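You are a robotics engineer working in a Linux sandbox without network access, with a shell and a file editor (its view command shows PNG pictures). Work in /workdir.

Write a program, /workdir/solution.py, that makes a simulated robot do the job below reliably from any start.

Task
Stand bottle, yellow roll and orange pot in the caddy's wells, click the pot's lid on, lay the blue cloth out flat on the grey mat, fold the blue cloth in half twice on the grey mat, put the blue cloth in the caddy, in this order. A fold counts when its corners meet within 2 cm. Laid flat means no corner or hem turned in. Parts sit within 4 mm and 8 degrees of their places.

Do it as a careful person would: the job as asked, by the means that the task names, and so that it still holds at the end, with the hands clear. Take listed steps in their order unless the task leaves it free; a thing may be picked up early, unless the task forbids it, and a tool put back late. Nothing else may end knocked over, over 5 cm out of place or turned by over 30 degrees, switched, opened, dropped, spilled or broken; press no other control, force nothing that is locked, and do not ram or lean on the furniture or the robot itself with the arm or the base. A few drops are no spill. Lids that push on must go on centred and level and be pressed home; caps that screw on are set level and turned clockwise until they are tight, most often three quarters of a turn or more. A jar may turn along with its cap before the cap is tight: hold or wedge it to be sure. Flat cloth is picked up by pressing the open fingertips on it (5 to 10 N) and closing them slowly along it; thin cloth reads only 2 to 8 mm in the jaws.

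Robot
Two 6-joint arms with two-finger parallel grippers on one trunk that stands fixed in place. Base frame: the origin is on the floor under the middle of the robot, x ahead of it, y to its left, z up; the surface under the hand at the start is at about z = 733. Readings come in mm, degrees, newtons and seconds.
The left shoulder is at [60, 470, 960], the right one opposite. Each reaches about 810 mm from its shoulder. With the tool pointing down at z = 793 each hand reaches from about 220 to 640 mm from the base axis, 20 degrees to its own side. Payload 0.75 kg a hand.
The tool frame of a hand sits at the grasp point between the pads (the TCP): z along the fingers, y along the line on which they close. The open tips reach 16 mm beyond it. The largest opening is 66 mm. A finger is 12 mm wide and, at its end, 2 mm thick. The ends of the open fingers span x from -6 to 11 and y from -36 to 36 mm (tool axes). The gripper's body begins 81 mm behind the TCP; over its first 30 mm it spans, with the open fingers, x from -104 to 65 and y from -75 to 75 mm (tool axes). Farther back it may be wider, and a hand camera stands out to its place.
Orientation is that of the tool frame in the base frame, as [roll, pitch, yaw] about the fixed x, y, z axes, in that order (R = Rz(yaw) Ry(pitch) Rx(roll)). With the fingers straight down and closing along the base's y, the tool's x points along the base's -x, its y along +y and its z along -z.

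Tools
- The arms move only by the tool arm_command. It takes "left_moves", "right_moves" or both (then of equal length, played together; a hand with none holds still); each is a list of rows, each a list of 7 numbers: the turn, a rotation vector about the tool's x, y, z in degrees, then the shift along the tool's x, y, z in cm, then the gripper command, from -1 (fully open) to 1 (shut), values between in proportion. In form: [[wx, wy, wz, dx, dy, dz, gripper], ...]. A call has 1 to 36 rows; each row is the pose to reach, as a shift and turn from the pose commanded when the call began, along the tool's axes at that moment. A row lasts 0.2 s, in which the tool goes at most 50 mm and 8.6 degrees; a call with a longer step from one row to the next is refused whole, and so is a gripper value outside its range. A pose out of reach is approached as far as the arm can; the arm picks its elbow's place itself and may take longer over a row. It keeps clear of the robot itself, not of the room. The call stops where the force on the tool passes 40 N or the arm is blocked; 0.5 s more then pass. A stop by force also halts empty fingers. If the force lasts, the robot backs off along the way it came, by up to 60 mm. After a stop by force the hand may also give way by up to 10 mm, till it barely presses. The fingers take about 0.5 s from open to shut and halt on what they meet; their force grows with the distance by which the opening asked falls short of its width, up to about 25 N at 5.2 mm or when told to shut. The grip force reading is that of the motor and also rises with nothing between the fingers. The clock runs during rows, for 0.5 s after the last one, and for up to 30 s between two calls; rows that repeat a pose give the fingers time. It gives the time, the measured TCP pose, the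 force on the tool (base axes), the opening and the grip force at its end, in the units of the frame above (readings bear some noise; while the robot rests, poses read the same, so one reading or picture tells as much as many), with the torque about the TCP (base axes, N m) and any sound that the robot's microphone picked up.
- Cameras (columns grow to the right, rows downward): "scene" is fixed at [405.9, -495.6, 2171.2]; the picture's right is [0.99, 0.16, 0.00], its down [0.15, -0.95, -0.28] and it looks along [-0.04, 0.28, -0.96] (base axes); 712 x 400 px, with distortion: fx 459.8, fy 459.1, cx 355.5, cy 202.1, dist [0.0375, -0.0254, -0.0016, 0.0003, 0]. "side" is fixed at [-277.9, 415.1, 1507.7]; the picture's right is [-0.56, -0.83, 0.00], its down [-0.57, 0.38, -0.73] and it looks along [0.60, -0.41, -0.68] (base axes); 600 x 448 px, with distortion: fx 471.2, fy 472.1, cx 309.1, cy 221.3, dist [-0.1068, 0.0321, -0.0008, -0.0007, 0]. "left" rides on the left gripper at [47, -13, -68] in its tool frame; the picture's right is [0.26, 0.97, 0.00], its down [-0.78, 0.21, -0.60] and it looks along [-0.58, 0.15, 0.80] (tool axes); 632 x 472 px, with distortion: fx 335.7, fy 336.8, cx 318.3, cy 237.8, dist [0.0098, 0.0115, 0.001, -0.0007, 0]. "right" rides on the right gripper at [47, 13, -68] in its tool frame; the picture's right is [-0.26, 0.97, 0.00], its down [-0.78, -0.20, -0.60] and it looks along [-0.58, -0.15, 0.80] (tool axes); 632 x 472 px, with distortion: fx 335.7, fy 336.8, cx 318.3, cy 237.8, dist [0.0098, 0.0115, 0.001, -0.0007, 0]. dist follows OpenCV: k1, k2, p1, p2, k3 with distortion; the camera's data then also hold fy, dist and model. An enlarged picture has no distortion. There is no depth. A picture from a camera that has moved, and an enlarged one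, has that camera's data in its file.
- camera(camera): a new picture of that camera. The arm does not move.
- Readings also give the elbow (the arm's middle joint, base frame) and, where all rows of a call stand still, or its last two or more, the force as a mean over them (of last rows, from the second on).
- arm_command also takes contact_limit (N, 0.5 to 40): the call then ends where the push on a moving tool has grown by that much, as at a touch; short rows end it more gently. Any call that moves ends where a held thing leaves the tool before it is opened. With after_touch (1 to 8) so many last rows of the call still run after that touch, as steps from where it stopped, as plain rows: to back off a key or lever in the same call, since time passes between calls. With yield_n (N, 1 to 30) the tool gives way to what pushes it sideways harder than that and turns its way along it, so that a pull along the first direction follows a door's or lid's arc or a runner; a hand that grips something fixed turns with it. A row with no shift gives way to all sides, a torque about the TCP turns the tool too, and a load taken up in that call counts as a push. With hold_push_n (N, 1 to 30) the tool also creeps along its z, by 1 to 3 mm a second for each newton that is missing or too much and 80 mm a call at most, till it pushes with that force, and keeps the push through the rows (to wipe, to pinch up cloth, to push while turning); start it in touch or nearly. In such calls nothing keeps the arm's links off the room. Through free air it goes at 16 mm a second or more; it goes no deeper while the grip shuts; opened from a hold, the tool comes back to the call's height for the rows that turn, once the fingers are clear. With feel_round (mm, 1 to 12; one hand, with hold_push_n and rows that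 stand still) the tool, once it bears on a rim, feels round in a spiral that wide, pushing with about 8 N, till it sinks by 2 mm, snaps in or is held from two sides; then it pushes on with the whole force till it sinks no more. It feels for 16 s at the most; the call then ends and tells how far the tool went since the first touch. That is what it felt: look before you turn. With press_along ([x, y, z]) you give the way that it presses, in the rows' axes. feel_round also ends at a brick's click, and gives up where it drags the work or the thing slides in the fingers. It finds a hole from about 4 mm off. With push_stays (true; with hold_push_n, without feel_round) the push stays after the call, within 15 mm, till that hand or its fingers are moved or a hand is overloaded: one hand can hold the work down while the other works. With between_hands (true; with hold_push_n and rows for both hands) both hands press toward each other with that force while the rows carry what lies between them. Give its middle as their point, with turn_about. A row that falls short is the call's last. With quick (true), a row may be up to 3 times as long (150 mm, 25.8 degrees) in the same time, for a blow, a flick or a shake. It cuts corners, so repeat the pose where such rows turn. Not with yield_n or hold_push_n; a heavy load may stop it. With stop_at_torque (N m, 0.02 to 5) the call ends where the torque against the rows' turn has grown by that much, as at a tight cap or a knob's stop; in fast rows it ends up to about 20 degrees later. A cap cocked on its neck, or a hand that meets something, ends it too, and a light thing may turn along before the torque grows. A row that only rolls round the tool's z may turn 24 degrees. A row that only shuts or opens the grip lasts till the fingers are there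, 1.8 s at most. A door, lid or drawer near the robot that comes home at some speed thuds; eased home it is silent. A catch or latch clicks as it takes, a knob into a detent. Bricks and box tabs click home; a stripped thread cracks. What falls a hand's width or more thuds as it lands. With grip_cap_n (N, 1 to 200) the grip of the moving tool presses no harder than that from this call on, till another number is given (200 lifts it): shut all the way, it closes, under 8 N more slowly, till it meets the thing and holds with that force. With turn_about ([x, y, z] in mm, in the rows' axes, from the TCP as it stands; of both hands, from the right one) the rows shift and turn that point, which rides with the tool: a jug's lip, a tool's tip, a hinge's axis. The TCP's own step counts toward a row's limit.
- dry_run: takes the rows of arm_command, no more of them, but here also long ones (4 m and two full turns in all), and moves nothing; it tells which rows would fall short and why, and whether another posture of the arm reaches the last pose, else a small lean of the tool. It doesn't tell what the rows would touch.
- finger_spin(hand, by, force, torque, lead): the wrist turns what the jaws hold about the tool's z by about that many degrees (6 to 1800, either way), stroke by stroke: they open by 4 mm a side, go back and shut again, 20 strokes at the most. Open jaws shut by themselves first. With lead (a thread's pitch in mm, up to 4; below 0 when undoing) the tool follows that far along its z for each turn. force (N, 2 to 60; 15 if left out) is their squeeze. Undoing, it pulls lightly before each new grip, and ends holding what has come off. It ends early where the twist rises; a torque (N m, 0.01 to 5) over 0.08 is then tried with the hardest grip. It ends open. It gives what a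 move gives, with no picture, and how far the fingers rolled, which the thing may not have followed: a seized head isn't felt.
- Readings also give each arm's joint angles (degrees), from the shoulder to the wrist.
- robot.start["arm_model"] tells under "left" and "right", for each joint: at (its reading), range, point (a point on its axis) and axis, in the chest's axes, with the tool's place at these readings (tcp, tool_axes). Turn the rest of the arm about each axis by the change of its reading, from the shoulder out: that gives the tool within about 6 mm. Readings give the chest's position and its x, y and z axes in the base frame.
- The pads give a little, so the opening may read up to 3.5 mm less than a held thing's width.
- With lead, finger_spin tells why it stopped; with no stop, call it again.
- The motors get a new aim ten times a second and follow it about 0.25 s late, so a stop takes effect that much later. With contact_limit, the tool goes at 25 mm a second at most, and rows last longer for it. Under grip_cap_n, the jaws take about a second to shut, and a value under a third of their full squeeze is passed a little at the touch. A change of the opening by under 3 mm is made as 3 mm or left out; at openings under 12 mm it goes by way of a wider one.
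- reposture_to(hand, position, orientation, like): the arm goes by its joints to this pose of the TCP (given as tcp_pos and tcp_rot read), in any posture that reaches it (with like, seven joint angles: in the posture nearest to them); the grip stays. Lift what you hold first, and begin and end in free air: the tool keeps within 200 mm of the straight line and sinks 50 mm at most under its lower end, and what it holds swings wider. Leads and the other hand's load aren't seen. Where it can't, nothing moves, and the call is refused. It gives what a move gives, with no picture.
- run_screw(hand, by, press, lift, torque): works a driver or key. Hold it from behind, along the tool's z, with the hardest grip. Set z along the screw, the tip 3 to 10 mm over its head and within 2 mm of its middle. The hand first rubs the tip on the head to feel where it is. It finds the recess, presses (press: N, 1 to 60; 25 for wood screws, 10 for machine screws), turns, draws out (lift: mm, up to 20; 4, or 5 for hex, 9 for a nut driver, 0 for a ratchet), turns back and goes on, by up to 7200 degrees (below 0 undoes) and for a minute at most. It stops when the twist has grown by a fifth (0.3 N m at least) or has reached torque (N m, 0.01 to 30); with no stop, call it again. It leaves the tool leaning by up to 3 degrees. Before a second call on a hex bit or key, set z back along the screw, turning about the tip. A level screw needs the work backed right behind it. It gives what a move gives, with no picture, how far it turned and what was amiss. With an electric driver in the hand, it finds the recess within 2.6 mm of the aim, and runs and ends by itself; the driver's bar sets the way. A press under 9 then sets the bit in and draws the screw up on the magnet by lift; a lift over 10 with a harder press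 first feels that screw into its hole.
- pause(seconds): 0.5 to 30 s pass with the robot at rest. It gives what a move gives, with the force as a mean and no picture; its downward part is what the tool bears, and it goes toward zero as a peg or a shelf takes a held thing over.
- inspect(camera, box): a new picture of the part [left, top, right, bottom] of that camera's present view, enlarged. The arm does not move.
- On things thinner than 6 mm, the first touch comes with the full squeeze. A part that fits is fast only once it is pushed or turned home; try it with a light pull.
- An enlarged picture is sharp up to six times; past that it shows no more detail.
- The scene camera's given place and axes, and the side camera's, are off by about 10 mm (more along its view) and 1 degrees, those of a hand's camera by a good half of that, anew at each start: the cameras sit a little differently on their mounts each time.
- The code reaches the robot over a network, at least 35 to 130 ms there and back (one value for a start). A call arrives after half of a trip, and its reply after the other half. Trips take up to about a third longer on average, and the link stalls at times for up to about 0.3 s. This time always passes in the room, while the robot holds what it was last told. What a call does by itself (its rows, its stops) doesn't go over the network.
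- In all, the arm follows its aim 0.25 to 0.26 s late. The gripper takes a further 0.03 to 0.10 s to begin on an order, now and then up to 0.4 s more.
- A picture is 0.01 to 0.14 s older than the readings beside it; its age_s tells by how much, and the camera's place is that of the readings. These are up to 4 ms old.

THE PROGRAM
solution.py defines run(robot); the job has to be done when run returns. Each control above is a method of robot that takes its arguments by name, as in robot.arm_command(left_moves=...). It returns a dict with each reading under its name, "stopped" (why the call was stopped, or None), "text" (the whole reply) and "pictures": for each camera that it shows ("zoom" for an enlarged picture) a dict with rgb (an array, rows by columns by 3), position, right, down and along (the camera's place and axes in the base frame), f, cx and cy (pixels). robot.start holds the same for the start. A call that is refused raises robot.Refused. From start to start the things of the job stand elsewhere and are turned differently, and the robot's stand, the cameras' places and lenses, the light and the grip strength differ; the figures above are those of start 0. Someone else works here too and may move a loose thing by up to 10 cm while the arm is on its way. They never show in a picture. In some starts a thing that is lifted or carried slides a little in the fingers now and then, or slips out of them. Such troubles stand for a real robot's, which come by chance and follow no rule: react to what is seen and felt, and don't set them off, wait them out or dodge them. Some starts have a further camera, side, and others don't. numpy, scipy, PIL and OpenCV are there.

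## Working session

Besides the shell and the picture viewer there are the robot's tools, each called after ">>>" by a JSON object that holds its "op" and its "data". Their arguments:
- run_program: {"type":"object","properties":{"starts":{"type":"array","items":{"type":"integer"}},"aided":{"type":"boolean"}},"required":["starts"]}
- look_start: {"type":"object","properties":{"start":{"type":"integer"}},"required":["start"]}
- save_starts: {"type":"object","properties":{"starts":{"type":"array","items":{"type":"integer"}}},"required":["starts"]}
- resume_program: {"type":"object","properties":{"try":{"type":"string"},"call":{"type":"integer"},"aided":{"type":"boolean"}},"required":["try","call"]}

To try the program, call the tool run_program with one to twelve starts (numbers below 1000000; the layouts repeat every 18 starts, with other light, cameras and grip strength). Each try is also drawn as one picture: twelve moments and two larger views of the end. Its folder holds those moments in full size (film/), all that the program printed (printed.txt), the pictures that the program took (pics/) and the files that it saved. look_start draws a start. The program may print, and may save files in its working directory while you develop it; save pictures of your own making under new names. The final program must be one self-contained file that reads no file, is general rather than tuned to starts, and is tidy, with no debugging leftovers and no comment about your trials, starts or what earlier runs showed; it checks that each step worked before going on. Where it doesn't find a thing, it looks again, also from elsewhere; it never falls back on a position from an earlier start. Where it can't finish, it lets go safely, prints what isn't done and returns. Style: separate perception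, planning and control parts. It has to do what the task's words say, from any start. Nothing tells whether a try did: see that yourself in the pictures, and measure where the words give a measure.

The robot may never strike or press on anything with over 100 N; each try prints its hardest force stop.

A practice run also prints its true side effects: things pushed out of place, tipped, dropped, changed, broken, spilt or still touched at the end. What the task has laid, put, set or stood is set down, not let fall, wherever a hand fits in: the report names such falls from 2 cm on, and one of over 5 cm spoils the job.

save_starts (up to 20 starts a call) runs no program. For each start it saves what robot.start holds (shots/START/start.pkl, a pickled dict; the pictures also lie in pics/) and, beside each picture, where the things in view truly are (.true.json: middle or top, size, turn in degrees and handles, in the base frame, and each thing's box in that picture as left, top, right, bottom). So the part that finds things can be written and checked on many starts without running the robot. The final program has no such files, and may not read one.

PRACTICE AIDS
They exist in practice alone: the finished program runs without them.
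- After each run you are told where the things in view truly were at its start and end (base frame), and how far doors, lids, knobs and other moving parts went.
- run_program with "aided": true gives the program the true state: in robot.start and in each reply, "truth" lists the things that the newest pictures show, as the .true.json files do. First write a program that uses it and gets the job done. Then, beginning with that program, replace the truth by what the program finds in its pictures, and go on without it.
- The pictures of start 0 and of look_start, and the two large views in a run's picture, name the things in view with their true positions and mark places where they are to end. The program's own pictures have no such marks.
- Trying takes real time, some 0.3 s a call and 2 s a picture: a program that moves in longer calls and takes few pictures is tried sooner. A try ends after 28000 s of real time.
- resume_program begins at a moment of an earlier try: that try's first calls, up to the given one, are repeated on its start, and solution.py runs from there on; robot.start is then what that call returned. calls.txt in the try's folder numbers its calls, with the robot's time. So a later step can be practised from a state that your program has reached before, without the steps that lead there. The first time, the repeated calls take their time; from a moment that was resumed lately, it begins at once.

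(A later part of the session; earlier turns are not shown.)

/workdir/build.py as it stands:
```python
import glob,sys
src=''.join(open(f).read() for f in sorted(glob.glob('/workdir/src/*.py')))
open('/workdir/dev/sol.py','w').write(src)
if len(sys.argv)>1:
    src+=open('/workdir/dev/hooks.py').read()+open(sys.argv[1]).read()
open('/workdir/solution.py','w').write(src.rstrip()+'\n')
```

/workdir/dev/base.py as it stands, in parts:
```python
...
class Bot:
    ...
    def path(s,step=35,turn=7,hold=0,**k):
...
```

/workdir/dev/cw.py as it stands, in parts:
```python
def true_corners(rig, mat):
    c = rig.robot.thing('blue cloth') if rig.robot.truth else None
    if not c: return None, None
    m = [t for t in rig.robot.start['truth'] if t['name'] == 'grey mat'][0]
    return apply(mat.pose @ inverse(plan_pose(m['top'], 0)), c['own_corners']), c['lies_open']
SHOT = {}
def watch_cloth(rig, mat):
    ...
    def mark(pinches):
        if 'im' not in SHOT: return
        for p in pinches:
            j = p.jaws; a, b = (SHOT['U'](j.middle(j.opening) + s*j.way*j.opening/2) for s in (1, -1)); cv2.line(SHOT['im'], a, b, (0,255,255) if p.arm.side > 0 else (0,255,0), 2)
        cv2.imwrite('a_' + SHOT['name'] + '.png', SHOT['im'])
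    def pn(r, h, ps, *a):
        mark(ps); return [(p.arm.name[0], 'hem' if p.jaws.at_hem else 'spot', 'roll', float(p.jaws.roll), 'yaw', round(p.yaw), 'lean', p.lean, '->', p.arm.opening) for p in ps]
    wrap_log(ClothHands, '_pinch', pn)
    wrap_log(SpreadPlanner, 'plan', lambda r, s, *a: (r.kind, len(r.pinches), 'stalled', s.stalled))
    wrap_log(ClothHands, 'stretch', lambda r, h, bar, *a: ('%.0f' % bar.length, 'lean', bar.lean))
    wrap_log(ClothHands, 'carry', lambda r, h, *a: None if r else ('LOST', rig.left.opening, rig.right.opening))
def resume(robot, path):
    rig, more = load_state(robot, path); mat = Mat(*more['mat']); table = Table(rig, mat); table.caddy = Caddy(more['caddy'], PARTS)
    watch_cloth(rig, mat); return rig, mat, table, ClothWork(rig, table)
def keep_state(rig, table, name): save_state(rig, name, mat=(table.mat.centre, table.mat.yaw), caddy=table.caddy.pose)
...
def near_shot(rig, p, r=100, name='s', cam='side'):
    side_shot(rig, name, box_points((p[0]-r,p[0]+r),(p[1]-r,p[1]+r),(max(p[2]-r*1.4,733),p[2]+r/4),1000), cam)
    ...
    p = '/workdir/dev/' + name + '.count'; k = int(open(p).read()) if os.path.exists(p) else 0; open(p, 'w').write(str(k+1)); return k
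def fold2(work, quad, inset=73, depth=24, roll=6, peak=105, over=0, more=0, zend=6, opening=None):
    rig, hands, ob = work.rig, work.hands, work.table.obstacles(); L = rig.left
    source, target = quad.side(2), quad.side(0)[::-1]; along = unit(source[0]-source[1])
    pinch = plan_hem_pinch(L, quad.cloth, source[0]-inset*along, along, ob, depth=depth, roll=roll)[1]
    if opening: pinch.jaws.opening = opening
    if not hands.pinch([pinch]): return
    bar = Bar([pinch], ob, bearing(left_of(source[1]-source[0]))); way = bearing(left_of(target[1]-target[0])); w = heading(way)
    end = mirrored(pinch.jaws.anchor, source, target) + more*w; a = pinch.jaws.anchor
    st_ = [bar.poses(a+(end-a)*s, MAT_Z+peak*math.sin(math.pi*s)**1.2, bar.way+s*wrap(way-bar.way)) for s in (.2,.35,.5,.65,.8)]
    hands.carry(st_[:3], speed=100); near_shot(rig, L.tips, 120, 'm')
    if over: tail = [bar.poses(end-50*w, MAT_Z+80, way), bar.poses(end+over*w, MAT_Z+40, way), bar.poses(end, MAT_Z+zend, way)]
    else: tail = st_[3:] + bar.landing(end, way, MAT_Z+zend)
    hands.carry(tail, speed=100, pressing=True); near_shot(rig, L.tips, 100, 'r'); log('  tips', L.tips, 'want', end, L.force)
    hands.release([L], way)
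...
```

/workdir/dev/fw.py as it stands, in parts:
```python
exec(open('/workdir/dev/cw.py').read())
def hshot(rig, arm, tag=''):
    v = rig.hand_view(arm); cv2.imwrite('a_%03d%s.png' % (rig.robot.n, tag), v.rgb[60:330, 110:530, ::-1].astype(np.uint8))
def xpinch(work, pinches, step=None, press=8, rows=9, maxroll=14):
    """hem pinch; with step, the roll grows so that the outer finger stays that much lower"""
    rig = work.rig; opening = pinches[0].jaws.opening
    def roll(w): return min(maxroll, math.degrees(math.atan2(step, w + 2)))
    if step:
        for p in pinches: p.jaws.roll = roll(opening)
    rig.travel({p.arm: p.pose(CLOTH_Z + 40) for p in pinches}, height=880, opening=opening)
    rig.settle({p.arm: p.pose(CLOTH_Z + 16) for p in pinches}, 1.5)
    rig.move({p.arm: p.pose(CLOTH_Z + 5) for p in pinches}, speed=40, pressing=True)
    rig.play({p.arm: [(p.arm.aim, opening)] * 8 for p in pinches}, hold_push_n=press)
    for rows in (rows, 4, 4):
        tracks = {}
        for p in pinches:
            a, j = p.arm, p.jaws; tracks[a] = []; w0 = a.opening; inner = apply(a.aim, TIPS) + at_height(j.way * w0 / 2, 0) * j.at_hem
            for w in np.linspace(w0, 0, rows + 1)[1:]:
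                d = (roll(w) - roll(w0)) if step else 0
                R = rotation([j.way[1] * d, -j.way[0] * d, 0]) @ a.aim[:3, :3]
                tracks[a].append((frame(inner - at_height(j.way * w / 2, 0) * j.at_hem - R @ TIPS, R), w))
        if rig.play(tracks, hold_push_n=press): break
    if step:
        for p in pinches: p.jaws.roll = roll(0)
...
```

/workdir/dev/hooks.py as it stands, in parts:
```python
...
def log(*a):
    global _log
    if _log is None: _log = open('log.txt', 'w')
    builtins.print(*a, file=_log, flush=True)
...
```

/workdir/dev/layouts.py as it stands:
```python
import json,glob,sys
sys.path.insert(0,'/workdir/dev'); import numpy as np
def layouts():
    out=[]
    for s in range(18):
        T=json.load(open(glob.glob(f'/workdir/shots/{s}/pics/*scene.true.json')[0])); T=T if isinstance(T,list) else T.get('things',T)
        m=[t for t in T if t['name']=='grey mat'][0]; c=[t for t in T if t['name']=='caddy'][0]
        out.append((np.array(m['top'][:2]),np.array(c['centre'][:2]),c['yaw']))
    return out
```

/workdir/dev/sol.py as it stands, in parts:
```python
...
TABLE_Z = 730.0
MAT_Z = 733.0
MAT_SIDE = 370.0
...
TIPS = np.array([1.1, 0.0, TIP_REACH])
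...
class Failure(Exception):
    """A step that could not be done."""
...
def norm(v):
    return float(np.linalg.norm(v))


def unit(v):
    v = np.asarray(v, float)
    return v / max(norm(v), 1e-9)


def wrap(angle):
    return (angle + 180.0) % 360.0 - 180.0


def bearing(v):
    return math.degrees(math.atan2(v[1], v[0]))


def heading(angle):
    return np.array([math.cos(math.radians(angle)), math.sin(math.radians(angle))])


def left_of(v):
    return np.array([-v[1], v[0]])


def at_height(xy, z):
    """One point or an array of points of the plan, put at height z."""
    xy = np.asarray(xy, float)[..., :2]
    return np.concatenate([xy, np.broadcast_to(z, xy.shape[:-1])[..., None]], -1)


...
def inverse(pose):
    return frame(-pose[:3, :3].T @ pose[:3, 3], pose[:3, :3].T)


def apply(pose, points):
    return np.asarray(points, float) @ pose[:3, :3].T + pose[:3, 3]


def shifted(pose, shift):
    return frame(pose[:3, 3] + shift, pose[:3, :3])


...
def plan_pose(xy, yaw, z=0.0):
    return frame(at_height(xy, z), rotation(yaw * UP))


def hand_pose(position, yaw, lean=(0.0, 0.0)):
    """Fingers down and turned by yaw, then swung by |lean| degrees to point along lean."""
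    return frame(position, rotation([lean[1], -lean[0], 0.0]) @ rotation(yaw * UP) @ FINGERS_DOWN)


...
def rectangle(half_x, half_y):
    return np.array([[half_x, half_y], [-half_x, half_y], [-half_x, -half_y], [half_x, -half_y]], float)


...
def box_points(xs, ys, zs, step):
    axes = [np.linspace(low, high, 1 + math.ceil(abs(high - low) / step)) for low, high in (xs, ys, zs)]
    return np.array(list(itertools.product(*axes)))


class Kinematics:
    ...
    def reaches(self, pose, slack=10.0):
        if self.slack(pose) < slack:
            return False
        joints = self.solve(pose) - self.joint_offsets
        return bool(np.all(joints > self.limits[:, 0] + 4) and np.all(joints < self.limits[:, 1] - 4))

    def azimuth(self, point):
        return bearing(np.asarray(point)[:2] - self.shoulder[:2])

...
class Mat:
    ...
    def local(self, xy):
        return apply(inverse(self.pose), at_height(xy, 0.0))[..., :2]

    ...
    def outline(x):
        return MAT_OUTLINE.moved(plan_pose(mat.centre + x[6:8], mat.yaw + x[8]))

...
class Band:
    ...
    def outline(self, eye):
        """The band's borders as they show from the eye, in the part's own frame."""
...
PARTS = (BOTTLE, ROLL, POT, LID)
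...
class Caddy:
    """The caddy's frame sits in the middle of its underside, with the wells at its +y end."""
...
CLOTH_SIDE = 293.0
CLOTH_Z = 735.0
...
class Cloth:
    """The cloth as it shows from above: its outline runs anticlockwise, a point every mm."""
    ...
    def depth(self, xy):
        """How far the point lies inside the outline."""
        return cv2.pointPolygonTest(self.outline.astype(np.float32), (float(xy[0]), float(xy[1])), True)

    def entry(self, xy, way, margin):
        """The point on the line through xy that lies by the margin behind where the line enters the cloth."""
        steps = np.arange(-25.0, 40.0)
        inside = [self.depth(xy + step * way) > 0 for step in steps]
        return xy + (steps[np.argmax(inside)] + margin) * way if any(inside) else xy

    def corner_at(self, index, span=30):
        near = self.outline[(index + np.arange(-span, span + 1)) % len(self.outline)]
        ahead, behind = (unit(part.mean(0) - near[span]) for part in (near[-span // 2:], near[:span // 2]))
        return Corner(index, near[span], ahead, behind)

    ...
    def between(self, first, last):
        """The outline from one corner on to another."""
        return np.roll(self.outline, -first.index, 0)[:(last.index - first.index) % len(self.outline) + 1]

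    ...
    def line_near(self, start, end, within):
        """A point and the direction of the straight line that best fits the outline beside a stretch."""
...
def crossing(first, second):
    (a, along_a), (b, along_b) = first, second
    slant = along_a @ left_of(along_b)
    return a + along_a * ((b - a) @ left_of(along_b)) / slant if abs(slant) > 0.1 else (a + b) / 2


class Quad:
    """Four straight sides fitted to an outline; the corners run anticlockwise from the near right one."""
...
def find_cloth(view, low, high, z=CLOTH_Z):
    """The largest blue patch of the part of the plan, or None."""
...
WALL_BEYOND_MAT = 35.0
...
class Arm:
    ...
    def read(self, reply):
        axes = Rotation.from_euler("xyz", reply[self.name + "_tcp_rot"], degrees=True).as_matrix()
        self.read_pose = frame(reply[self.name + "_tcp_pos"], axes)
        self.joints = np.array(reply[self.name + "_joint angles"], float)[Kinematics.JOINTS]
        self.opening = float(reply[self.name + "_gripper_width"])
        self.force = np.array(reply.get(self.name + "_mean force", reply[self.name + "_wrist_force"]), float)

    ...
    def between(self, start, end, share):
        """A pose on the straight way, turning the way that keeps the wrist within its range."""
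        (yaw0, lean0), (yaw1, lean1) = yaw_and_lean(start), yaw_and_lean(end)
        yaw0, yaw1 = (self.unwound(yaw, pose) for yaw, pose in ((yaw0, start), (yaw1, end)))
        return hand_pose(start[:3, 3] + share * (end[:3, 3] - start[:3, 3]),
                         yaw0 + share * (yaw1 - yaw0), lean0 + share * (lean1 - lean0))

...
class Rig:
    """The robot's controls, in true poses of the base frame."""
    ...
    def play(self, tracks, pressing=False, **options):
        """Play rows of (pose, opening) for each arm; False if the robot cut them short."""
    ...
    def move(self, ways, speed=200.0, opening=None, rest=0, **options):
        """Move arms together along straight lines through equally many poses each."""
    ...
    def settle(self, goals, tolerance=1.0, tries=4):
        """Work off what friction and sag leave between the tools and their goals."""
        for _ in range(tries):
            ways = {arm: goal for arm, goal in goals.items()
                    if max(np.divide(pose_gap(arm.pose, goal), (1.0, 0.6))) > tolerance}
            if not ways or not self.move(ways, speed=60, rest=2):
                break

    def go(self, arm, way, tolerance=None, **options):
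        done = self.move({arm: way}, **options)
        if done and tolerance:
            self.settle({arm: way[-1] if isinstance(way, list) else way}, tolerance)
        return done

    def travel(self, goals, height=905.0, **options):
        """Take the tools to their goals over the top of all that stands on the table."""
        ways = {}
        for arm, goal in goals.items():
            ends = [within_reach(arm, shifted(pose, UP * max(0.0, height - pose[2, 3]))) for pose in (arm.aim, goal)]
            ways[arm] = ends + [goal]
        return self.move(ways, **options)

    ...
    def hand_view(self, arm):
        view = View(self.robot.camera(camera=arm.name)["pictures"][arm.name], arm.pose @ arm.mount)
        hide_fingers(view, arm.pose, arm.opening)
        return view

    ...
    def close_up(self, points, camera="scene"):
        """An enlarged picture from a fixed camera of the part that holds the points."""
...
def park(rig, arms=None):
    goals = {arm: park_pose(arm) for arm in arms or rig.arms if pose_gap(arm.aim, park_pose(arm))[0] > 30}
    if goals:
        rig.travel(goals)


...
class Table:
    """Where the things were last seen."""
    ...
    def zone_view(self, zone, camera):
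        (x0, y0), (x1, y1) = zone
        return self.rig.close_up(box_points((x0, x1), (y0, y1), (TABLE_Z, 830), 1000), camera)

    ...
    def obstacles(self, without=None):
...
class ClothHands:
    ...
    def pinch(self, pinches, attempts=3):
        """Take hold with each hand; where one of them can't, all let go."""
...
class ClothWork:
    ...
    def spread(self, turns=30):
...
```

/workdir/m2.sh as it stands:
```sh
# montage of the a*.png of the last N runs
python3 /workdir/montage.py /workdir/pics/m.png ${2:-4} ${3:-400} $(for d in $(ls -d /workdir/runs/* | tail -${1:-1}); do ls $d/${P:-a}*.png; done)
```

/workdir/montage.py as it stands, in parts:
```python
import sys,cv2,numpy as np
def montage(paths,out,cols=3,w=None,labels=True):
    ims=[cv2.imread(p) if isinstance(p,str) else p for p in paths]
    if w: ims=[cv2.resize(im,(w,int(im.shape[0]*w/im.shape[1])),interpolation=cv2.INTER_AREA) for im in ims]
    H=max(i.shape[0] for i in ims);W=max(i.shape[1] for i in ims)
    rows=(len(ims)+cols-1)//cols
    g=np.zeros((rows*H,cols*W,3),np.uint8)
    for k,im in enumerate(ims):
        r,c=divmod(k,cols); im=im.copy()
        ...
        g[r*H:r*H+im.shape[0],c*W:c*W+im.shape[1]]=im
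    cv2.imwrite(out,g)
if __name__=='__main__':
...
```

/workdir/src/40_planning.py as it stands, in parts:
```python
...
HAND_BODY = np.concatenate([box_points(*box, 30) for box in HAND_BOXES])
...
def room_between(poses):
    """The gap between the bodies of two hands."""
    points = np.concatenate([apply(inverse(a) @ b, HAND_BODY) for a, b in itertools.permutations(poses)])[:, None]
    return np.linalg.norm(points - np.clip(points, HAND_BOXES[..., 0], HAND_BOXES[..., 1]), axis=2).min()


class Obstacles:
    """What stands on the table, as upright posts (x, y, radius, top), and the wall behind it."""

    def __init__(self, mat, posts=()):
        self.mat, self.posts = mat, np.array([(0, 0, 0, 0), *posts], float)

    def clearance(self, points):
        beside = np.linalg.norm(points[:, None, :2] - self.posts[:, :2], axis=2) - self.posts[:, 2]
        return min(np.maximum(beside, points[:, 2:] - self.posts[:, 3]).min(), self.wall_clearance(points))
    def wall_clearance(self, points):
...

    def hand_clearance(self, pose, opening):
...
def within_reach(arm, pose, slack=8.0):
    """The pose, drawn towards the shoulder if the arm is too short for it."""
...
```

```bash
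cd /workdir; cp -r src src_bak2; cat > src/45_cloth_planning.py <<'E'
# =============================================================================
# Planning: holds on the cloth
# =============================================================================

HALF_SIDE = CLOTH_SIDE / 2
LAYER = 1.45
HEM_DEPTH = 14.0
CORNER_INSET = 17.0
SWEEP = 20.0
NO_PLAN = (np.inf, None)


def cheapest(plans):
    """Of (cost, plan) pairs, the one that costs least."""
    return min(plans, key=lambda plan: plan[0], default=NO_PLAN)


def by_cost(plans):
    return sorted(plans, key=lambda plan: plan[0])


def tips_pose(tips, yaw, lean):
    pose = hand_pose(tips, yaw, lean)
    return shifted(pose, -pose[:3, :3] @ TIPS)


def holding_pose(arm, tips, yaw, lean, obstacles):
    """The hand with its tips at the point, leaning out as far as the arm's length and the wall ask."""
    outward = heading(arm.kinematics.azimuth(tips))
    for more in range(0, 91, 2):
        pose = tips_pose(tips, yaw, lean + more * outward)
        if arm.kinematics.reaches(pose, 14) and obstacles.wall_clearance(apply(pose, HAND_BODY)) > 10:
            return pose
    return within_reach(arm, tips_pose(tips, yaw, lean + 60 * outward))


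class Jaws:
    """How open fingertips stand on the cloth, closing along the given way.

    At a hem of so many layers, the inner finger pins the cloth at the anchor, while the outer one,
    rolled down to the mat, closes on it from outside. On the cloth's face both close on the anchor.
    """

    def __init__(self, anchor, way, opening, layers=0, depth=0.0):
        self.anchor, self.way, self.opening, self.layers, self.depth = anchor, way, opening, layers, depth

    @property
    def edge(self):
        """The point of the cloth's edge that the jaws take."""
        return self.anchor - self.depth * self.way

    def middle(self, opening):
        return self.anchor - (self.layers > 0) * self.way * opening / 2

    def roll(self, opening):
        return min(13.0, math.degrees(math.atan2(LAYER * self.layers, opening + 2)))

    def wider(self):
        deeper = 2.0 * (self.layers > 0)
        return Jaws(self.anchor + deeper * self.way, self.way, self.opening + 4, self.layers, self.depth + deeper)


class Pinch:
    """One hand's way of putting the jaws on the cloth."""

    def __init__(self, arm, jaws, yaw, lean):
        self.arm, self.jaws, self.yaw, self.lean = arm, jaws, yaw, lean

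    def pose(self, z=CLOTH_Z, opening=None):
        jaws = self.jaws
        opening = jaws.opening if opening is None else opening
        return tips_pose(at_height(jaws.middle(opening), z), self.yaw,
                         self.lean * heading(self.yaw) + jaws.roll(opening) * jaws.way)

    def is_possible(self, obstacles):
        poses = (self.pose(CLOTH_Z - 10), self.pose(CLOTH_Z - 10, 0), self.pose(CLOTH_Z + 40))
        return (all(self.arm.kinematics.reaches(pose, 10) for pose in poses)
                and all(obstacles.hand_clearance(self.pose(CLOTH_Z, width), width + 10) > 5 for width in (self.jaws.opening, 0))
                and trunk_clearance(poses[0]) > 0)


def hem_jaws(cloth, point, along, layers=1, depth=HEM_DEPTH):
    """Ways to set the jaws across the hem at the point, each with its cost."""
    inward = left_of(along) * np.sign(left_of(along) @ (cloth.centre - point))
    ways = [(turn, heading(bearing(inward) + turn)) for turn in (0, 15, -15, 30, -30)]
    return [(0.8 * abs(turn), Jaws(cloth.entry(point, way, depth), way, depth + 13, layers, depth)) for turn, way in ways]


def spot_jaws(spot):
    return [(0.0, Jaws(spot, heading(way), 34.0)) for way in range(0, 180, 20)]


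def plan_pinches(arm, jaws_plans, facing, obstacles, most=40):
    """The cheapest pinches that the arm can make with such jaws, upright and facing that way if it may be."""
    plans = [(cost + 0.2 * abs(lean) + 0.012 * lean ** 2 + 0.15 * abs(wrap(yaw - facing)), Pinch(arm, jaws, yaw, lean))
             for cost, jaws in jaws_plans for yaw in (bearing(jaws.way) + 90, bearing(jaws.way) - 90)
             for lean in range(-36, 41, 4)]
    return list(itertools.islice((plan for plan in by_cost(plans) if plan[1].is_possible(obstacles)), most))


def plan_pair(lefts, rights, serves=lambda pinches: True):
    """The cost and the pinches of the cheapest pair that leaves room between the hands and serves its purpose."""
    pairs = by_cost((left[0] + right[0], (left[1], right[1])) for left in lefts for right in rights)
    roomy = (pair for pair in pairs if room_between([pinch.pose() for pinch in pair[1]]) > 12)
    return next((pair for pair in itertools.islice(roomy, 25) if serves(pair[1])), NO_PLAN)


class Bar:
    """The edge by which one hand or both carry the cloth. Its way is square to it, with the left hand on its left."""

    CHANGES = range(-16, 29, 4)

    def __init__(self, pinches, obstacles, way=None):
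        self.pinches, self.obstacles = pinches, obstacles
        self.arms = [pinch.arm for pinch in pinches]
        first, last = pinches[0].jaws.anchor, pinches[-1].jaws.anchor
        self.middle, self.length = (first + last) / 2, norm(last - first)
        self.way = bearing(last - first) + 90 if way is None else way
        self.room = np.inf

    def _hand(self, pinch, middle, z, way, change):
        """A hand's pose, leaning in by so much more than it did when it pinched, and how far it clears the table's things."""
        inward, turn = pinch.arm.side * heading(way - 90), wrap(pinch.yaw - self.way)
        lean = (pinch.jaws.layers > 0) * pinch.lean * heading(way + turn) + change * inward
        pose = holding_pose(pinch.arm, at_height(middle - self.length / 2 * inward, z), way + turn, lean, self.obstacles)
        return pose, self.obstacles.hand_clearance(pose, 30)

    def poses(self, middle, z, way, beyond=0.0):
        """The hands' poses, in a posture that also serves so far on along the way; the least room is noted."""
        shift, hands, best = beyond * heading(way), {}, (-np.inf, None)
        for changes in sorted(itertools.product(self.CHANGES, repeat=len(self.arms)), key=lambda c: np.dot(c, c)):
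            for key in set(zip(self.pinches, changes)) - set(hands):
                hands[key] = self._hand(key[0], middle + shift, z, way, key[1])
            poses, rooms = zip(*(hands[key] for key in zip(self.pinches, changes)))
            if min(rooms) > best[0]:
                best = max(best, (min(*rooms, room_between(poses) - 4), poses), key=lambda plan: plan[0])
            if best[0] > 8:
                break
        self.room = min(self.room, best[0])
        return {arm: shifted(pose, -at_height(shift, 0)) for arm, pose in zip(self.arms, best[1])}


def raised(stop, shift):
    return {arm: shifted(pose, shift) for arm, pose in stop.items()}


# =============================================================================
# Planning: spreading the cloth
# =============================================================================

def flat_place(mat):
    """Where the middle of the spread cloth is to lie: within reach, clear of the wall, a side near both arms."""
    return mat.point(np.clip(445 - mat.centre[0], -22, 12), 22 if mat.centre[1] > 0 else -8)


def is_flat(quad, leeway):
    """Whether the outline is the whole cloth's; a leeway of 1 lets slight wrinkles pass."""
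    return (quad.lengths.min() > CLOTH_SIDE - 7 - 5 * leeway and quad.skew < 4.5 + 4 * leeway
            and quad.blunt.max() < 6 + 2 * leeway and quad.waviness < 6 + 2 * leeway and quad.cloth.spread > 0.95)


def is_on_mat(cloth, mat):
    return np.abs(mat.local(cloth.outline)).max() < MAT_SIDE / 2


class Lay:
    """One turn at spreading: the cloth is pinched, hung up and laid down along a way, its lower edge trailing."""

    def __init__(self, kind, end, way, drop, drag, longest=0.0, backwards=False):
        self.kind, self.end, self.way, self.drop, self.drag, self.longest = kind, end, way, drop, drag, longest
        self.along = heading(way + 180 * backwards)
        self.start, self.top = end - (drop + drag) * self.along, MAT_Z + drop + 25
        self.pinches = None

    def by(self, pinches):
        self.pinches = pinches
        return self if pinches else None

    def landing(self, bar):
        return bar.poses(self.end, MAT_Z + 6, self.way, SWEEP * (self.along @ heading(self.way)))

    def stops(self, bar):
        touching, last = self.start + (self.drag + 20) * self.along, self.landing(bar)
        stops = [(self.start, self.top), (self.start, self.top - 15), (touching, self.top - 45),
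                 ((touching + self.end) / 2 - 5 * self.along, MAT_Z + self.drop / 2 - 6)]
        return [bar.poses(xy, z, self.way) for xy, z in stops] + [raised(last, at_height(-14 * self.along, 6)), last]

    def is_possible(self, pinches, obstacles):
        bar = Bar(pinches, obstacles)
        bar.length = max(bar.length, self.longest - 40)
        self.landing(bar)
        return bar.room > 3


class SpreadPlanner:
    """Chooses the next turn from the cloth's outline.

    Trailed by any point, a cloth ends in a true corner; trailed by that, it shows a diagonal.
    Laid by the diagonal it is a triangle, whose sides are hems. Laid by a hem it is spread.
    """

    def __init__(self, arms, mat):
        self.arms, self.mat = arms, mat
        self.last, self.best, self.stalled, self.misses = None, 0.0, 0, 0

    def plan(self, cloth, obstacles):
        self.cloth, self.obstacles = cloth, obstacles
        if self.last == "side" and not self.misses:
            self.stalled = 0 if cloth.spread > self.best + 0.03 else self.stalled + (1 if cloth.spread > 0.85 else 3)
        self.best = max(self.best, cloth.spread)
        choices = []
        if self.stalled < 6 and self.misses < 3:
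            if cloth.spread > 0.62:
                choices.append(self._by_side)
            if self.last == "diagonal":
                choices.append(self._by_apex)
            else:
                choices.append(self._by_diagonal)
        for choice in choices + [self._by_tip]:
            lay = choice()
            if lay:
                return lay
        raise Failure("the cloth lies out of both hands' reach")

    def note(self, lay, held):
        self.misses = 0 if held else self.misses + 1
        if held:
            self.last = lay.kind
            if lay.kind != "side":
                self.best, self.stalled = 0.0, 0

    def _flat_lay(self, depth, longest, backwards=False):
        end = flat_place(self.mat) + (HALF_SIDE - depth) * heading(self.mat.yaw + 180 * backwards)
        return Lay("side", end, self.mat.yaw, CLOTH_SIDE - depth, 45, longest, backwards)

    def _pair(self, lay, ends, jaws_at):
        """The cost and the pinches for the lay, on two ends of a line; jaws_at takes an end and the way to the other."""
        left, right = sorted(ends, key=lambda end: -end[1])
        return plan_pair(*(plan_pinches(arm, jaws_at(end, unit(other - end)), bearing(other - end), self.obstacles)
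                           for arm, end, other in zip(self.arms, (left, right), (right, left))),
                         lambda pinches: lay.is_possible(pinches, self.obstacles))

    def _by_side(self):
        """By the straight side that looks most like a whole hem."""
        cloth, sides, best = self.cloth, [], NO_PLAN
        for first, last in itertools.permutations(cloth.corners(150), 2):
            length, along = norm(last.point - first.point), unit(last.point - first.point)
            crooked = np.abs((cloth.between(first, last) - first.point) @ left_of(along)).max()
            if 225 < length < CLOTH_SIDE + 20 and crooked < 30:
                doubt = sum(0.3 * max(abs(corner.angle - 90) - 15, 0) for corner in (first, last))
                doubt += 0.3 * abs(CLOTH_SIDE - length) + 0.7 * crooked + 0.25 * abs(wrap(bearing(along) + 90))
                sides.append((doubt, (first.point, last.point)))
        for doubt, ends in by_cost(sides):
            if doubt < best[0]:
                whole = norm(ends[0] - ends[1]) > CLOTH_SIDE - 14
                lay = self._flat_lay(HEM_DEPTH, 0.0 if whole else CLOTH_SIDE - 2 * CORNER_INSET + 8, self.stalled % 2 == 0)
                cost, pinches = self._pair(lay, ends, lambda end, along: hem_jaws(cloth, end + CORNER_INSET * along, along))
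                best = cheapest([best, (cost + doubt, lay.by(pinches))])
        return best[1]

    def _by_apex(self):
        """By one end of the triangle and the upper layer at its apex."""
        cloth, ends = self.cloth, self.cloth.ends()
        heights = np.abs((cloth.outline - ends[0].point) @ left_of(unit(ends[1].point - ends[0].point)))
        apex = cloth.outline[heights > heights.max() - 12].mean(0)
        spot = apex + (36 + 6 * self.misses) * unit(cloth.centre - apex)
        lay = self._flat_lay(23, CLOTH_SIDE + 7)
        return lay.by(cheapest(self._pair(lay, (end.point + 22 * end.inward, spot), lambda end, _: spot_jaws(end))
                               for end in ends)[1])

    def _by_diagonal(self):
        ends = self.cloth.ends()
        if norm(ends[0].point - ends[1].point) < 350:
            return None
        lay = Lay("diagonal", np.array([500.0, self.mat.centre[1] + 70]), 0.0, 200, 45, 375)
        spots = [end.point + (22 + 5 * self.misses) * end.inward for end in ends]
        return lay.by(self._pair(lay, spots, lambda end, _: spot_jaws(end))[1])

    def _by_tip(self):
        """By the sharpest tip on the right; the right hand only brings the cloth into the left one's reach."""
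        cloth = self.cloth
        tips = cloth.corners() + [cloth.corner_at(index) for index in range(0, len(cloth.outline), 80)]
        tips.sort(key=lambda tip: tip.angle + 0.4 * tip.point[1])
        for arm in self.arms:
            plans = (plan_pinches(arm, spot_jaws(tip.point + (22 + 4 * self.misses) * tip.inward), bearing(tip.inward),
                                  self.obstacles, 1) for tip in tips)
            pinches = [plan[0][1] for plan in itertools.islice(filter(None, plans), 1 + self.misses // 2)]
            if pinches and arm.side > 0:
                return Lay("tip", np.array([400.0, min(self.mat.centre[1] + 370, 360)]), 90.0, 380, 15).by(pinches[-1:])
            if pinches:
                return Lay("tip", np.array([400.0, self.mat.centre[1] + 60]), 90.0, 200, 0).by(pinches[-1:])
        return None


# =============================================================================
# Planning: folding the cloth
# =============================================================================

class Fold:
    """Both hands take a side by its ends, draw the cloth in, and turn that side over on to the opposite one.

    Layers that have met don't slide on each other, so the arch's shape decides where the crease comes to lie.
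    """

    # Stops of the arch: how far before the target side the tips are, and how high.
    ARCHES = {1: ((132, 114), (90, 96), (53, 63), (28, 32), (13, 8)),
              2: ((134, 114), (92, 96), (56, 63), (33, 34), (19, 11))}
    DRAWN = (208, 140)

    def __init__(self, quad, k, layers, shift):
        self.quad, self.layers = quad, layers
        self.source, self.target = np.array(quad.side(k)), np.array(quad.side(k + 2)[::-1])
        self.across = unit(self.target.mean(0) - self.source.mean(0))
        self.target = self.target + shift(self)
        self.cost, self.pinches = NO_PLAN

    def plan(self, arms, obstacles):
        along = unit(self.source[1] - self.source[0])
        choices = []
        for arm, corner, inward in zip(arms, self.source, (along, -along)):
            jaws = hem_jaws(self.quad.cloth, corner + CORNER_INSET * inward, inward, self.layers, HEM_DEPTH + 6 * (self.layers - 1))
            choices.append(plan_pinches(arm, jaws, bearing(inward) if self.layers == 1 else 0.0, obstacles))
        self.cost, self.pinches = plan_pair(*choices, lambda pinches: self._is_possible(Bar(pinches, obstacles)))
        return self

    def _is_possible(self, bar):
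        self.drawing_stops(bar), self.arch_stops(bar)
        return bar.room > 3

    @property
    def way(self):
        return bearing(self.target[1] - self.target[0]) + 90

    def _over_target(self, bar):
        """Where the bar's middle belongs on the target side.

        The upper layer of the first fold stays a little inside at the end by which the second one takes both layers.
        In the second fold, the cloth's own corners at the far end are the ones to meet.
        """
        along, onto = unit(self.source[1] - self.source[0]), unit(self.target[1] - self.target[0])
        end = int(self.source[0][0] < self.source[1][0]) if self.layers == 2 else int(self.source.mean(0)[1] > 18)
        inside = 3.0 * (self.layers == 1) * (1 - 2 * end)
        edge = np.mean([pinch.jaws.edge for pinch in bar.pinches], 0)
        return self.target[end] + ((edge - self.source[end]) @ along + inside) * onto

    def drawing_stops(self, bar):
        back, height = self.DRAWN
        return [bar.poses(bar.middle, MAT_Z + 70, bar.way),
                bar.poses(self._over_target(bar) - back * self.across, MAT_Z + height, bar.way)]

    def arch_stops(self, bar):
        end, arch = self._over_target(bar), self.ARCHES[self.layers]
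        return [bar.poses(end - back * heading(self.way), MAT_Z + height, self.way, SWEEP * (height == arch[-1][1]))
                for back, height in arch]

    def aim_again(self, cloth):
        """Take the target side from the outline of what still lies on the mat, where that shows it whole."""
        along = unit(self.target[1] - self.target[0])
        side = cloth.line_near(self.target[0] + 25 * along, self.target[1] - 25 * along, 45)
        corners = []
        for point in self.target:
            point = crossing(side, (point, self.across))
            corners.append(crossing(side, cloth.line_near(point - 15 * self.across, point - 55 * self.across, 35)))
        seen = (abs(norm(corners[1] - corners[0]) - norm(self.target[1] - self.target[0])) < 20
                and all(abs(cloth.depth(corner)) < 12 for corner in corners))
        if seen:
            self.target = np.array(corners)
        return seen


def plan_first_fold(arms, quad, mat, obstacles):
    """The near hem goes on the far one, with the cloth drawn in till that is within easy reach."""
    goal = max(mat.centre[0] - 160, 305) + HALF_SIDE
    fold = Fold(quad, 3, 1, lambda fold: fold.across * (goal - fold.target[:, 0].mean())).plan(arms, obstacles)
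    return fold if fold.pinches else None


def plan_second_fold(arms, quad, obstacles):
    """One short side goes on the other, with the cloth drawn in till that lies before the robot's middle."""
    def shift(fold):
        return -fold.across * np.clip(fold.target[:, 1].mean() * np.sign(fold.across[1]) - 55, 0, HALF_SIDE - 10)

    folds = (Fold(quad, k, 2, shift).plan(arms, obstacles) for k in sorted((0, 2), key=lambda k: abs(np.mean(quad.side(k), 0)[1])))
    return next((fold for fold in folds if fold.pinches), None)
E
python3 - <<'E'
p='/workdir/src/40_planning.py'; s=open(p).read()
s=s.replace('''    """The gap between the bodies of two hands."""
''','''    """The gap between the bodies of two hands."""
    if len(poses) < 2:
        return np.inf
''')
s=s.replace('''class Obstacles:''','''def trunk_clearance(pose):
    """How far the hand is in front of the room that the robot keeps round its stand."""
    body = apply(pose, HAND_BODY)
    return (body[:, 0] - 185 + 0.8 * np.maximum(body[:, 2] - 860, 0)).min()


class Obstacles:''')
open(p,'w').write(s)
E
cat > dev/t40.py <<'E'
import sys,pickle,time; sys.path.insert(0,'/workdir/dev')
from layouts import *; from sol import *
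np.set_printoptions(precision=0,suppress=True)
def setup(s):
    class R: start=pickle.load(open(f'/workdir/shots/{s}/start.pkl','rb'))
    rig=Rig(R); m,c,y=layouts()[s]; mat=Mat(m,0.0); table=Table(rig,mat); table.caddy=Caddy(plan_pose(c,y,TABLE_Z),PARTS); return rig,mat,table
def rect(c,hx,hy,yaw=0): return Cloth(apply(plan_pose(c,yaw),at_height(rectangle(hx,hy),0))[:,:2])
def ps(P): return P and [(round(wrap(p.yaw)),p.lean) for p in P]
if __name__=='__main__':
  for s in map(int,sys.argv[1:]):
    rig,mat,table=setup(s); ob=table.obstacles(); c=flat_place(mat); t=time.time(); out=[s,mat.centre]
    cl=rect(c,146.5,146.5); pl=SpreadPlanner(rig.arms,mat); pl.cloth,pl.obstacles=cl,ob
    for st in (0,1): pl.stalled=st; l=pl._by_side(); out+=['lay',l and ps(l.pinches)]
    f=plan_first_fold(rig.arms,Quad(cl),mat,ob); out+=['f1',f and ps(f.pinches)]
    if f:
        for dy in (-10,0,10):
            g=plan_second_fold(rig.arms,Quad(rect(f.target.mean(0)+(-72,dy),72,146.5)),ob); out+=['f2',g and (round(g.source[0][1]),ps(g.pinches))]
    print(*out,'%.1f'%(time.time()-t),flush=True)
E
python3 build.py; (python3 dev/t40.py 0 1 2 4 6 8 9 & python3 dev/t40.py 10 11 12 13 15 16 17; wait)
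```

```text
0 [425.  29.] lay [(-90, 0), (90, 4)] lay [(-90, 0), (90, 4)] f1 [(-90, 0), (90, 4)] f2 (-106, [(-30, 28), (0, -8)]) f2 (-96, [(-30, 24), (0, -12)]) f2 (-86, [(-30, 24), (0, -12)]) 1.2
10 [425. -21.] lay [(-90, 0), (90, 4)] lay [(-90, 0), (90, 4)] f1 [(-90, 0), (90, 4)] f2 (108, [(0, -8), (30, 28)]) f2 None f2 None 1.3
1 [475.  29.] lay [(-90, 0), (90, 4)] lay [(-90, 0), (90, 4)] f1 [(-90, 0), (90, 4)] f2 (-106, [(-30, 32), (0, -4)]) f2 (-96, [(-30, 24), (0, -12)]) f2 (-86, [(-30, 24), (0, -12)]) 1.1
11 [475.  29.] lay [(-90, 0), (90, 4)] lay [(-90, 0), (90, 4)] f1 [(-90, 0), (90, 4)] f2 (-106, [(-30, 32), (0, -4)]) f2 (-96, [(-30, 24), (0, -12)]) f2 (-86, [(-30, 24), (0, -12)]) 1.0
2 [475.  29.] lay [(-90, 0), (90, 4)] lay [(-90, 0), (90, 4)] f1 [(-90, 0), (90, 4)] f2 (-106, [(-30, 32), (0, -4)]) f2 (-96, [(-30, 24), (0, -12)]) f2 (-86, [(-30, 24), (0, -12)]) 1.1
12 [425. -21.] lay [(-90, 0), (90, 4)] lay [(-90, 0), (90, 4)] f1 [(-90, 0), (90, 4)] f2 (108, [(0, -8), (30, 28)]) f2 None f2 None 1.1
4 [425. -71.] lay [(-90, 0), (90, 4)] lay [(-90, 0), (90, 4)] f1 [(-90, 0), (90, 4)] f2 (58, [(0, -12), (15, 24)]) f2 (68, [(0, -12), (15, 24)]) f2 (78, [(0, -8), (15, 28)]) 1.2
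13 [475. -21.] lay [(-90, 0), (90, 4)] lay [(-90, 0), (90, 4)] f1 [(-90, 0), (90, 4)] f2 (108, [(0, -4), (30, 32)]) f2 None f2 None 1.2
6 [475.  29.] lay [(-90, 0), (90, 4)] lay [(-90, 0), (90, 4)] f1 [(-90, 0), (90, 4)] f2 (-106, [(-30, 32), (15, -4)]) f2 (-96, [(-30, 32), (0, -4)]) f2 (-86, [(-30, 24), (0, -12)]) 1.2
15 [475.  29.] lay [(-90, 0), (90, 4)] lay [(-90, 0), (90, 4)] f1 [(-90, 0), (90, 4)] f2 (-106, [(-30, 32), (0, -4)]) f2 (-96, [(-30, 24), (0, -12)]) f2 (-86, [(-30, 24), (0, -12)]) 1.1
8 [475.  29.] lay [(-90, 0), (90, 4)] lay [(-90, 0), (90, 4)] f1 [(-90, 0), (90, 4)] f2 (-106, [(-30, 32), (0, -4)]) f2 (-96, [(-30, 24), (0, -12)]) f2 (-86, [(-30, 24), (0, -12)]) 1.1
16 [525. -21.] lay [(-90, 0), (90, 4)] lay [(-90, 0), (90, 4)] f1 [(-90, 0), (90, 4)] f2 None f2 None f2 None 1.2
9 [475.  29.] lay [(-90, 0), (90, 4)] lay [(-90, 0), (90, 4)] f1 [(-90, 0), (90, 4)] f2 (-106, [(-30, 32), (0, -4)]) f2 (-96, [(-30, 24), (0, -12)]) f2 (-86, [(-30, 24), (0, -12)]) 1.2
17 [475.  29.] lay [(-90, 0), (90, 4)] lay [(-90, 0), (90, 4)] f1 [(-90, 0), (90, 4)] f2 (-106, [(-30, 32), (0, -4)]) f2 (-96, [(-30, 24), (0, -12)]) f2 (-86, [(-30, 24), (0, -12)]) 1.1
```

```bash
cd /workdir; cat > src/80_cloth.py <<'E'
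# =============================================================================
# Control: holding the cloth
# =============================================================================

class ClothHands:
    """Pinching, carrying, stretching and letting go of the cloth."""

    PRESS = 8.0
    TWO_LAYERS = 2.2

    def __init__(self, rig):
        self.rig = rig

    @staticmethod
    def holds(arm):
        return arm.aim_opening < 1 and arm.opening > 0.8

    def _pinch(self, pinches, travel_height):
        rig = self.rig
        rig.travel({p.arm: p.pose(CLOTH_Z + 40) for p in pinches}, height=travel_height, opening=pinches[0].jaws.opening)
        rig.settle({p.arm: p.pose(CLOTH_Z + 16) for p in pinches}, 1.5)
        rig.move({p.arm: p.pose(CLOTH_Z + 5) for p in pinches}, speed=40, pressing=True)
        rig.play({p.arm: [(p.arm.aim, p.jaws.opening)] * 8 for p in pinches}, hold_push_n=self.PRESS)
        for rows in (9, 4, 4):
            tracks = {p.arm: [(p.pose(opening=width) @ inverse(p.pose(opening=p.arm.opening)) @ p.arm.aim, width)
                              for width in np.linspace(p.arm.opening, 0, rows + 1)[1:]] for p in pinches}
            if rig.play(tracks, hold_push_n=self.PRESS):
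                break
        rig.move({p.arm: p.pose(CLOTH_Z + 18, 0) for p in pinches}, speed=60, opening=0, rest=1)

    def pinch(self, pinches, attempts=3):
        """Take hold with each hand; where one of them can't, all let go."""
        for attempt in range(attempts):
            self._pinch([p for p in pinches if not self.holds(p.arm)], 0.0 if attempt else 880.0)
            if all(self.holds(p.arm) for p in pinches):
                return True
            for p in pinches:
                p.jaws = p.jaws if self.holds(p.arm) else p.jaws.wider()
        for p in pinches:
            if self.holds(p.arm):
                self.put_back(p)
        return False

    def put_back(self, pinch, further=0.0):
        self.rig.go(pinch.arm, shifted(pinch.pose(CLOTH_Z + 4, 0), at_height(further * pinch.jaws.way, 0)),
                    speed=60, pressing=True)
        self.release([pinch.arm], -pinch.jaws.way)

    def carry(self, stops, speed=150.0, **options):
        """Go through stops that give a pose for each arm; whether the hands still hold the cloth."""
        arms = list(stops[0])
        if not self.rig.move({arm: [stop[arm] for stop in stops] for arm in arms}, speed=speed, rest=1, **options):
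            self.rig.move(stops[-1], speed=speed, rest=1, **options)
        return all(map(self.holds, arms))

    def stretch(self, bar, middle, z, way, longest):
        """Draw the hands apart till the cloth holds them back, and leave the bar just that long."""
        rig, step, reached = self.rig, 7.0, None
        while bar.length < longest and all(map(self.holds, bar.arms)):
            bar.length += step
            rig.move(bar.poses(middle, z, way), speed=60, rest=1, pressing=True)
            before, reached = reached, norm(rig.left.tips - rig.right.tips)
            if before is not None and reached - before < 0.45 * step:
                bar.length = reached - 1.0
                break

    def release(self, arms, along):
        """Open so that the held hem falls on along the way, then lift the fingers off."""
        steps = ((2, 0, 8), (5, 0, 16), (10, 0, 30), (10, 0, 30), (16, 3, 30), (SWEEP, 14, 30), (SWEEP, 45, 40))
        self.rig.play({arm: [(within_reach(arm, shifted(arm.aim, at_height(out * along, up))), width)
                             for out, up, width in steps] for arm in arms}, pressing=True)

    def lay(self, lay, obstacles):
        """Pinch the cloth, hang it up and lay it down; False if it couldn't be pinched."""
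        if not self.pinch(lay.pinches, 2 if len(lay.pinches) == 2 else 1):
            return False
        bar = Bar(lay.pinches, obstacles, None if len(lay.pinches) == 2 else lay.pinches[0].yaw + 150)
        half_turned = bar.way + wrap(lay.way - bar.way) / 2
        self.carry([bar.poses(bar.middle, 880, bar.way), bar.poses((bar.middle + lay.start) / 2, lay.top, half_turned),
                    bar.poses(lay.start, lay.top, lay.way)], speed=200)
        self.stretch(bar, lay.start, lay.top, lay.way, lay.longest)
        self.carry(lay.stops(bar), pressing=True)
        self.release(bar.arms, lay.along)
        return True


# =============================================================================
# Control: spreading, folding and stowing the cloth
# =============================================================================

class ClothWork:
    def __init__(self, rig, table):
        self.rig, self.table, self.mat, self.hands = rig, table, table.mat, ClothHands(rig)

    def look(self):
        """With the arms out of the way, find the cloth and the caddy."""
        rig, mat = self.rig, self.mat
        park(rig)
        self.table.cloth_posts = []
        low, high = np.array([205, mat.centre[1] - 330]), mat.centre + (MAT_SIDE / 2 + WALL_BEYOND_MAT, 480)
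        for camera in rig.fixed_views:
            cloth = find_cloth(self.table.zone_view((low, high), camera), low, high)
            if cloth:
                return self._sight(cloth.outline.min(0) - 30, cloth.outline.max(0) + 30, camera) or cloth
        raise Failure("the cloth was not found")

    def _sight(self, low, high, camera="scene"):
        view = self.rig.close_up(box_points((low[0], high[0]), (low[1], high[1]), (CLOTH_Z, CLOTH_Z), 1000), camera)
        return find_cloth(view, low, high)

    def spread(self, turns=30):
        planner = SpreadPlanner(self.rig.arms, self.mat)
        nearly = 0
        for _ in range(turns):
            cloth = self.look()
            if cloth.spread > 0.93:
                if is_flat(Quad(cloth), min(nearly / 3, 1.0)) and is_on_mat(cloth, self.mat):
                    return Quad(cloth)
                nearly += 1
            obstacles = self.table.obstacles()
            lay = planner.plan(cloth, obstacles)
            planner.note(lay, self.hands.lay(lay, obstacles))
        raise Failure("the cloth could not be laid flat")

    def fold(self, fold):
        hands = self.hands
        if not hands.pinch(fold.pinches):
            return
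        bar = Bar(fold.pinches, self.table.obstacles())
        hands.carry(fold.drawing_stops(bar), speed=90)
        around = np.concatenate([fold.target + 50 * fold.across, fold.target - 75 * fold.across])
        cloth = self._sight(around.min(0) - 35, around.max(0) + 35)
        if cloth:
            fold.aim_again(cloth)
        hands.carry(fold.arch_stops(bar), speed=100, pressing=True)
        hands.release(bar.arms, heading(fold.way))


E
python3 - <<'E'
s=open('/workdir/dev/cw.py').read()
s=s[:s.index('def fold2(')]
s=s.replace("""[(p.arm.name[0], 'hem' if p.jaws.at_hem else 'spot', 'roll', float(p.jaws.roll), 'yaw', round(p.yaw), 'lean', p.lean, '->', p.arm.opening) for p in ps]""","""['%s%d y%d l%d -> %.1f' % (p.arm.name[0], p.jaws.layers, wrap(p.yaw), p.lean, p.arm.opening) for p in ps]""")
s=s.replace("""('%.0f' % bar.length, 'lean', bar.lean))""","""('%.0f' % bar.length,) if a[-1] else None)""")
s=s.replace("""(r.kind, len(r.pinches), 'stalled', s.stalled))""","""(r.kind, len(r.pinches), r.along.round(), 'stalled', s.stalled))""")
s+='''
def hshot(rig, arm, tag=''):
    v = rig.hand_view(arm); cv2.imwrite('a_%03d%s.png' % (rig.robot.n, tag), v.rgb[60:330, 110:530, ::-1].astype(np.uint8))
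def tc(work, tag):
    work.rig.robot.camera(camera='scene'); C = true_corners(work.rig, work.mat)[0]; log('   ', tag, C.round().astype(int).tolist())
def quiet_look(work):
    f, SHOT['folding'] = SHOT.get('folding'), 0; q = Quad(work.look()); SHOT['folding'] = f; os.remove('a_%s.png' % SHOT['name']); return q
def watch_folds(work, shots=1):
    rig = work.rig; old = Fold.aim_again
    def aim(s, cloth):
        was = s.target.copy(); r = old(s, cloth); log('     aim', r, was.round().tolist(), '->', s.target.round().tolist())
        if shots < 2 and r: os.remove('a_%s.png' % SHOT['name'])
        if shots > 1: near_shot(rig, (rig.left.tips + rig.right.tips) / 2, 170, 'm')
        return r
    Fold.aim_again = aim; rel = ClothHands.release
    def release(h, arms, along):
        if SHOT.get('folding') and len(arms) == 2:
            tc(work, 'landed'); log('     tips', rig.left.tips, rig.right.tips, [a.opening for a in arms])
            if shots > 1: near_shot(rig, (rig.left.tips + rig.right.tips) / 2, 130, 'r')
        rel(h, arms, along)
    ClothHands.release = release
'''
open('/workdir/dev/cw.py','w').write(s)
E
cat > dev/e41.py <<'E'
exec(open('/workdir/dev/cw.py').read())
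def run(robot):
    rig,mat,table,work=resume(robot,'/workdir/runs/035_start2/flat.pkl'); watch_folds(work,2); ob=table.obstacles()
    pl=SpreadPlanner(rig.arms,mat); pl.cloth,pl.obstacles=quiet_look(work).cloth,ob; pl.stalled=1; work.hands.lay(pl._by_side(),ob)
    q=Quad(work.look()); SHOT['folding']=1
    work.fold(plan_first_fold(rig.arms,q,mat,ob)); q=Quad(work.look()); keep_state(rig,table,'fold1')
    work.fold(plan_second_fold(rig.arms,q,ob)); c=work.look(); near_shot(rig,at_height(c.centre,745),110)
E
python3 build.py dev/e41.py; cat > cl.sh <<'E'
for d in $(ls -d /workdir/runs/* | tail -${1:-1}); do echo $d; sed -e "s/diam [0-9]* len/len/; s/\.\([] ,]\)/\1/g; s/\.0\([],]\)/\1/g; s/, /,/g; s/  */ /g" $d/log.txt | grep -v "${X:-^$}" | cut -c1-${W:-200}; tail -3 $d/printed.txt | cut -c1-200; done
E
```

```text
(no output)
```

>>> {"op": "resume_program", "data": {"try": "035_start2", "call": 573, "aided": true}}

```text
start 2: the program ran to its end; ended at 777 s after 51 calls; force stops 0; side effects: none; picture: runs/053_start2/film.png
truly, at the start (base frame, mm): caddy middle [476.0, -285.0, 745.0], turned 93.0 degrees; small cleaner bottle middle [351.0, 305.0, 782.0], turned 11.0 degrees; bag roll middle [495.0, 275.0, 772.0], turned 150.0 degrees; shard pot middle [299.0, 460.0, 760.0], turned 9.0 degrees; shard pot lid middle [477.0, 379.0, 743.0], turned 96.0 degrees; blue cloth middle [643.0, 373.0, 747.0], its own corners [[682.0, 446.0, 731.0], [636.0, 381.0, 731.0], [554.0, 298.0, 731.0], [687.0, 349.0, 731.0]], 20% lying open; grey mat top [475.0, 29.0, 733.0], turned -90.0 degrees; caddy top [511.0, -283.0, 734.0], turned 93.0 degrees
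truly, at the end (base frame, mm): caddy middle [476.0, -283.0, 745.0], turned 92.0 degrees; small cleaner bottle middle [381.0, -357.0, 786.0], turned 50.0 degrees; bag roll middle [376.0, -209.0, 776.0], turned 84.0 degrees; shard pot middle [377.0, -281.0, 764.0], turned -44.0 degrees; shard pot lid middle [377.0, -281.0, 801.0], turned 94.0 degrees; blue cloth middle [363.0, 15.0, 739.0], its own corners [[449.0, 82.0, 748.0], [298.0, -46.0, 750.0], [456.0, 73.0, 734.0], [438.0, 73.0, 744.0]], 26% lying open; grey mat top [475.0, 29.0, 733.0], turned -90.0 degrees; caddy top [511.0, -282.0, 734.0], turned 92.0 degrees; blue tablet carton middle [268.0, -555.0, 738.0], turned 3.0 degrees
```

```bash
cd /workdir; bash cl.sh 1; bash m2.sh 1 5 330
```

```text
/workdir/runs/053_start2
LOOK 576 0.97 spread 0.98 len [287 282 296 296] skew 4 blunt [5.2 1.3 2.7 0.6] wav 3.5 c [-17 13]
 ._pinch l1 y-85 l4 -> 1.9 r1 y94 l4 -> 1.9
LOOK 588 0.97 spread 0.99 len [291 285 290 293] skew 2 blunt [1.4 0.7 4.1 3.2] wav 3.1 c [-18 19]
 ._pinch l1 y-87 l0 -> 1.9 r1 y92 l4 -> 1.9
LOOK 596 0.67 spread 0.36 len [111 290 102 292] skew 3 blunt [0.1 2 3.5 0 ] wav 2.6 c [-77 23] gaps [241 389 291 289 365 241] [[262,-112,882],[456,-92,740],[445,196,734],[252,178,877]]
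 aim True [[456,189],[470,-96]] -> [[451,195],[455,-91]]
 landed [[444,-92,747],[452,-91,734],[464,196,734],[437,197,743]]
 tips [435.9 188.8 739.1] [441.7 -72.7 738.3] [1.7,1.9]
LOOK 604 0.5 spread 0.51 len [149 297 147 302] skew 2 blunt [ 3.3 3.7 10.8 0.7] wav 7.8 c [-89 31] gaps [ 7 285 283 287 285 21] [[456,-89,740],[452,-91,734],[463,195,734],[445,193,745]]
saved fold1 at call 604 real 75
 ._pinch l2 y-29 l24 -> 2.4 r2 y0 l-8 -> 2.0
LOOK 615 0.38 spread 0.17 len [ 93 136 170 121] skew 41 blunt [ 0 0 24.9 0.3] wav 15.3 c [-108 -13] gaps [127 243 234 272 263 22] [[445,-135,882],[388,-200,789],[454,57,734],[436,54,746]]
 aim True [[314,74],[461,69]] -> [[310,78],[457,64]]
 landed [[448,38,757],[297,-47,752],[458,64,734],[439,65,744]]
 tips [330.7 53.1 749.4] [436.4 45.5 744.8] [2.4,1.9]
LOOK 623 0.26 spread 0.26 len [147 156 152 141] skew 7 blunt [ 2 1.9 10.9 2.4] wav 4.1 c [-107 -8] gaps [198 18 15 198 184 21] [[450,80,748],[299,-46,750],[457,71,734],[439,71,744]]
```

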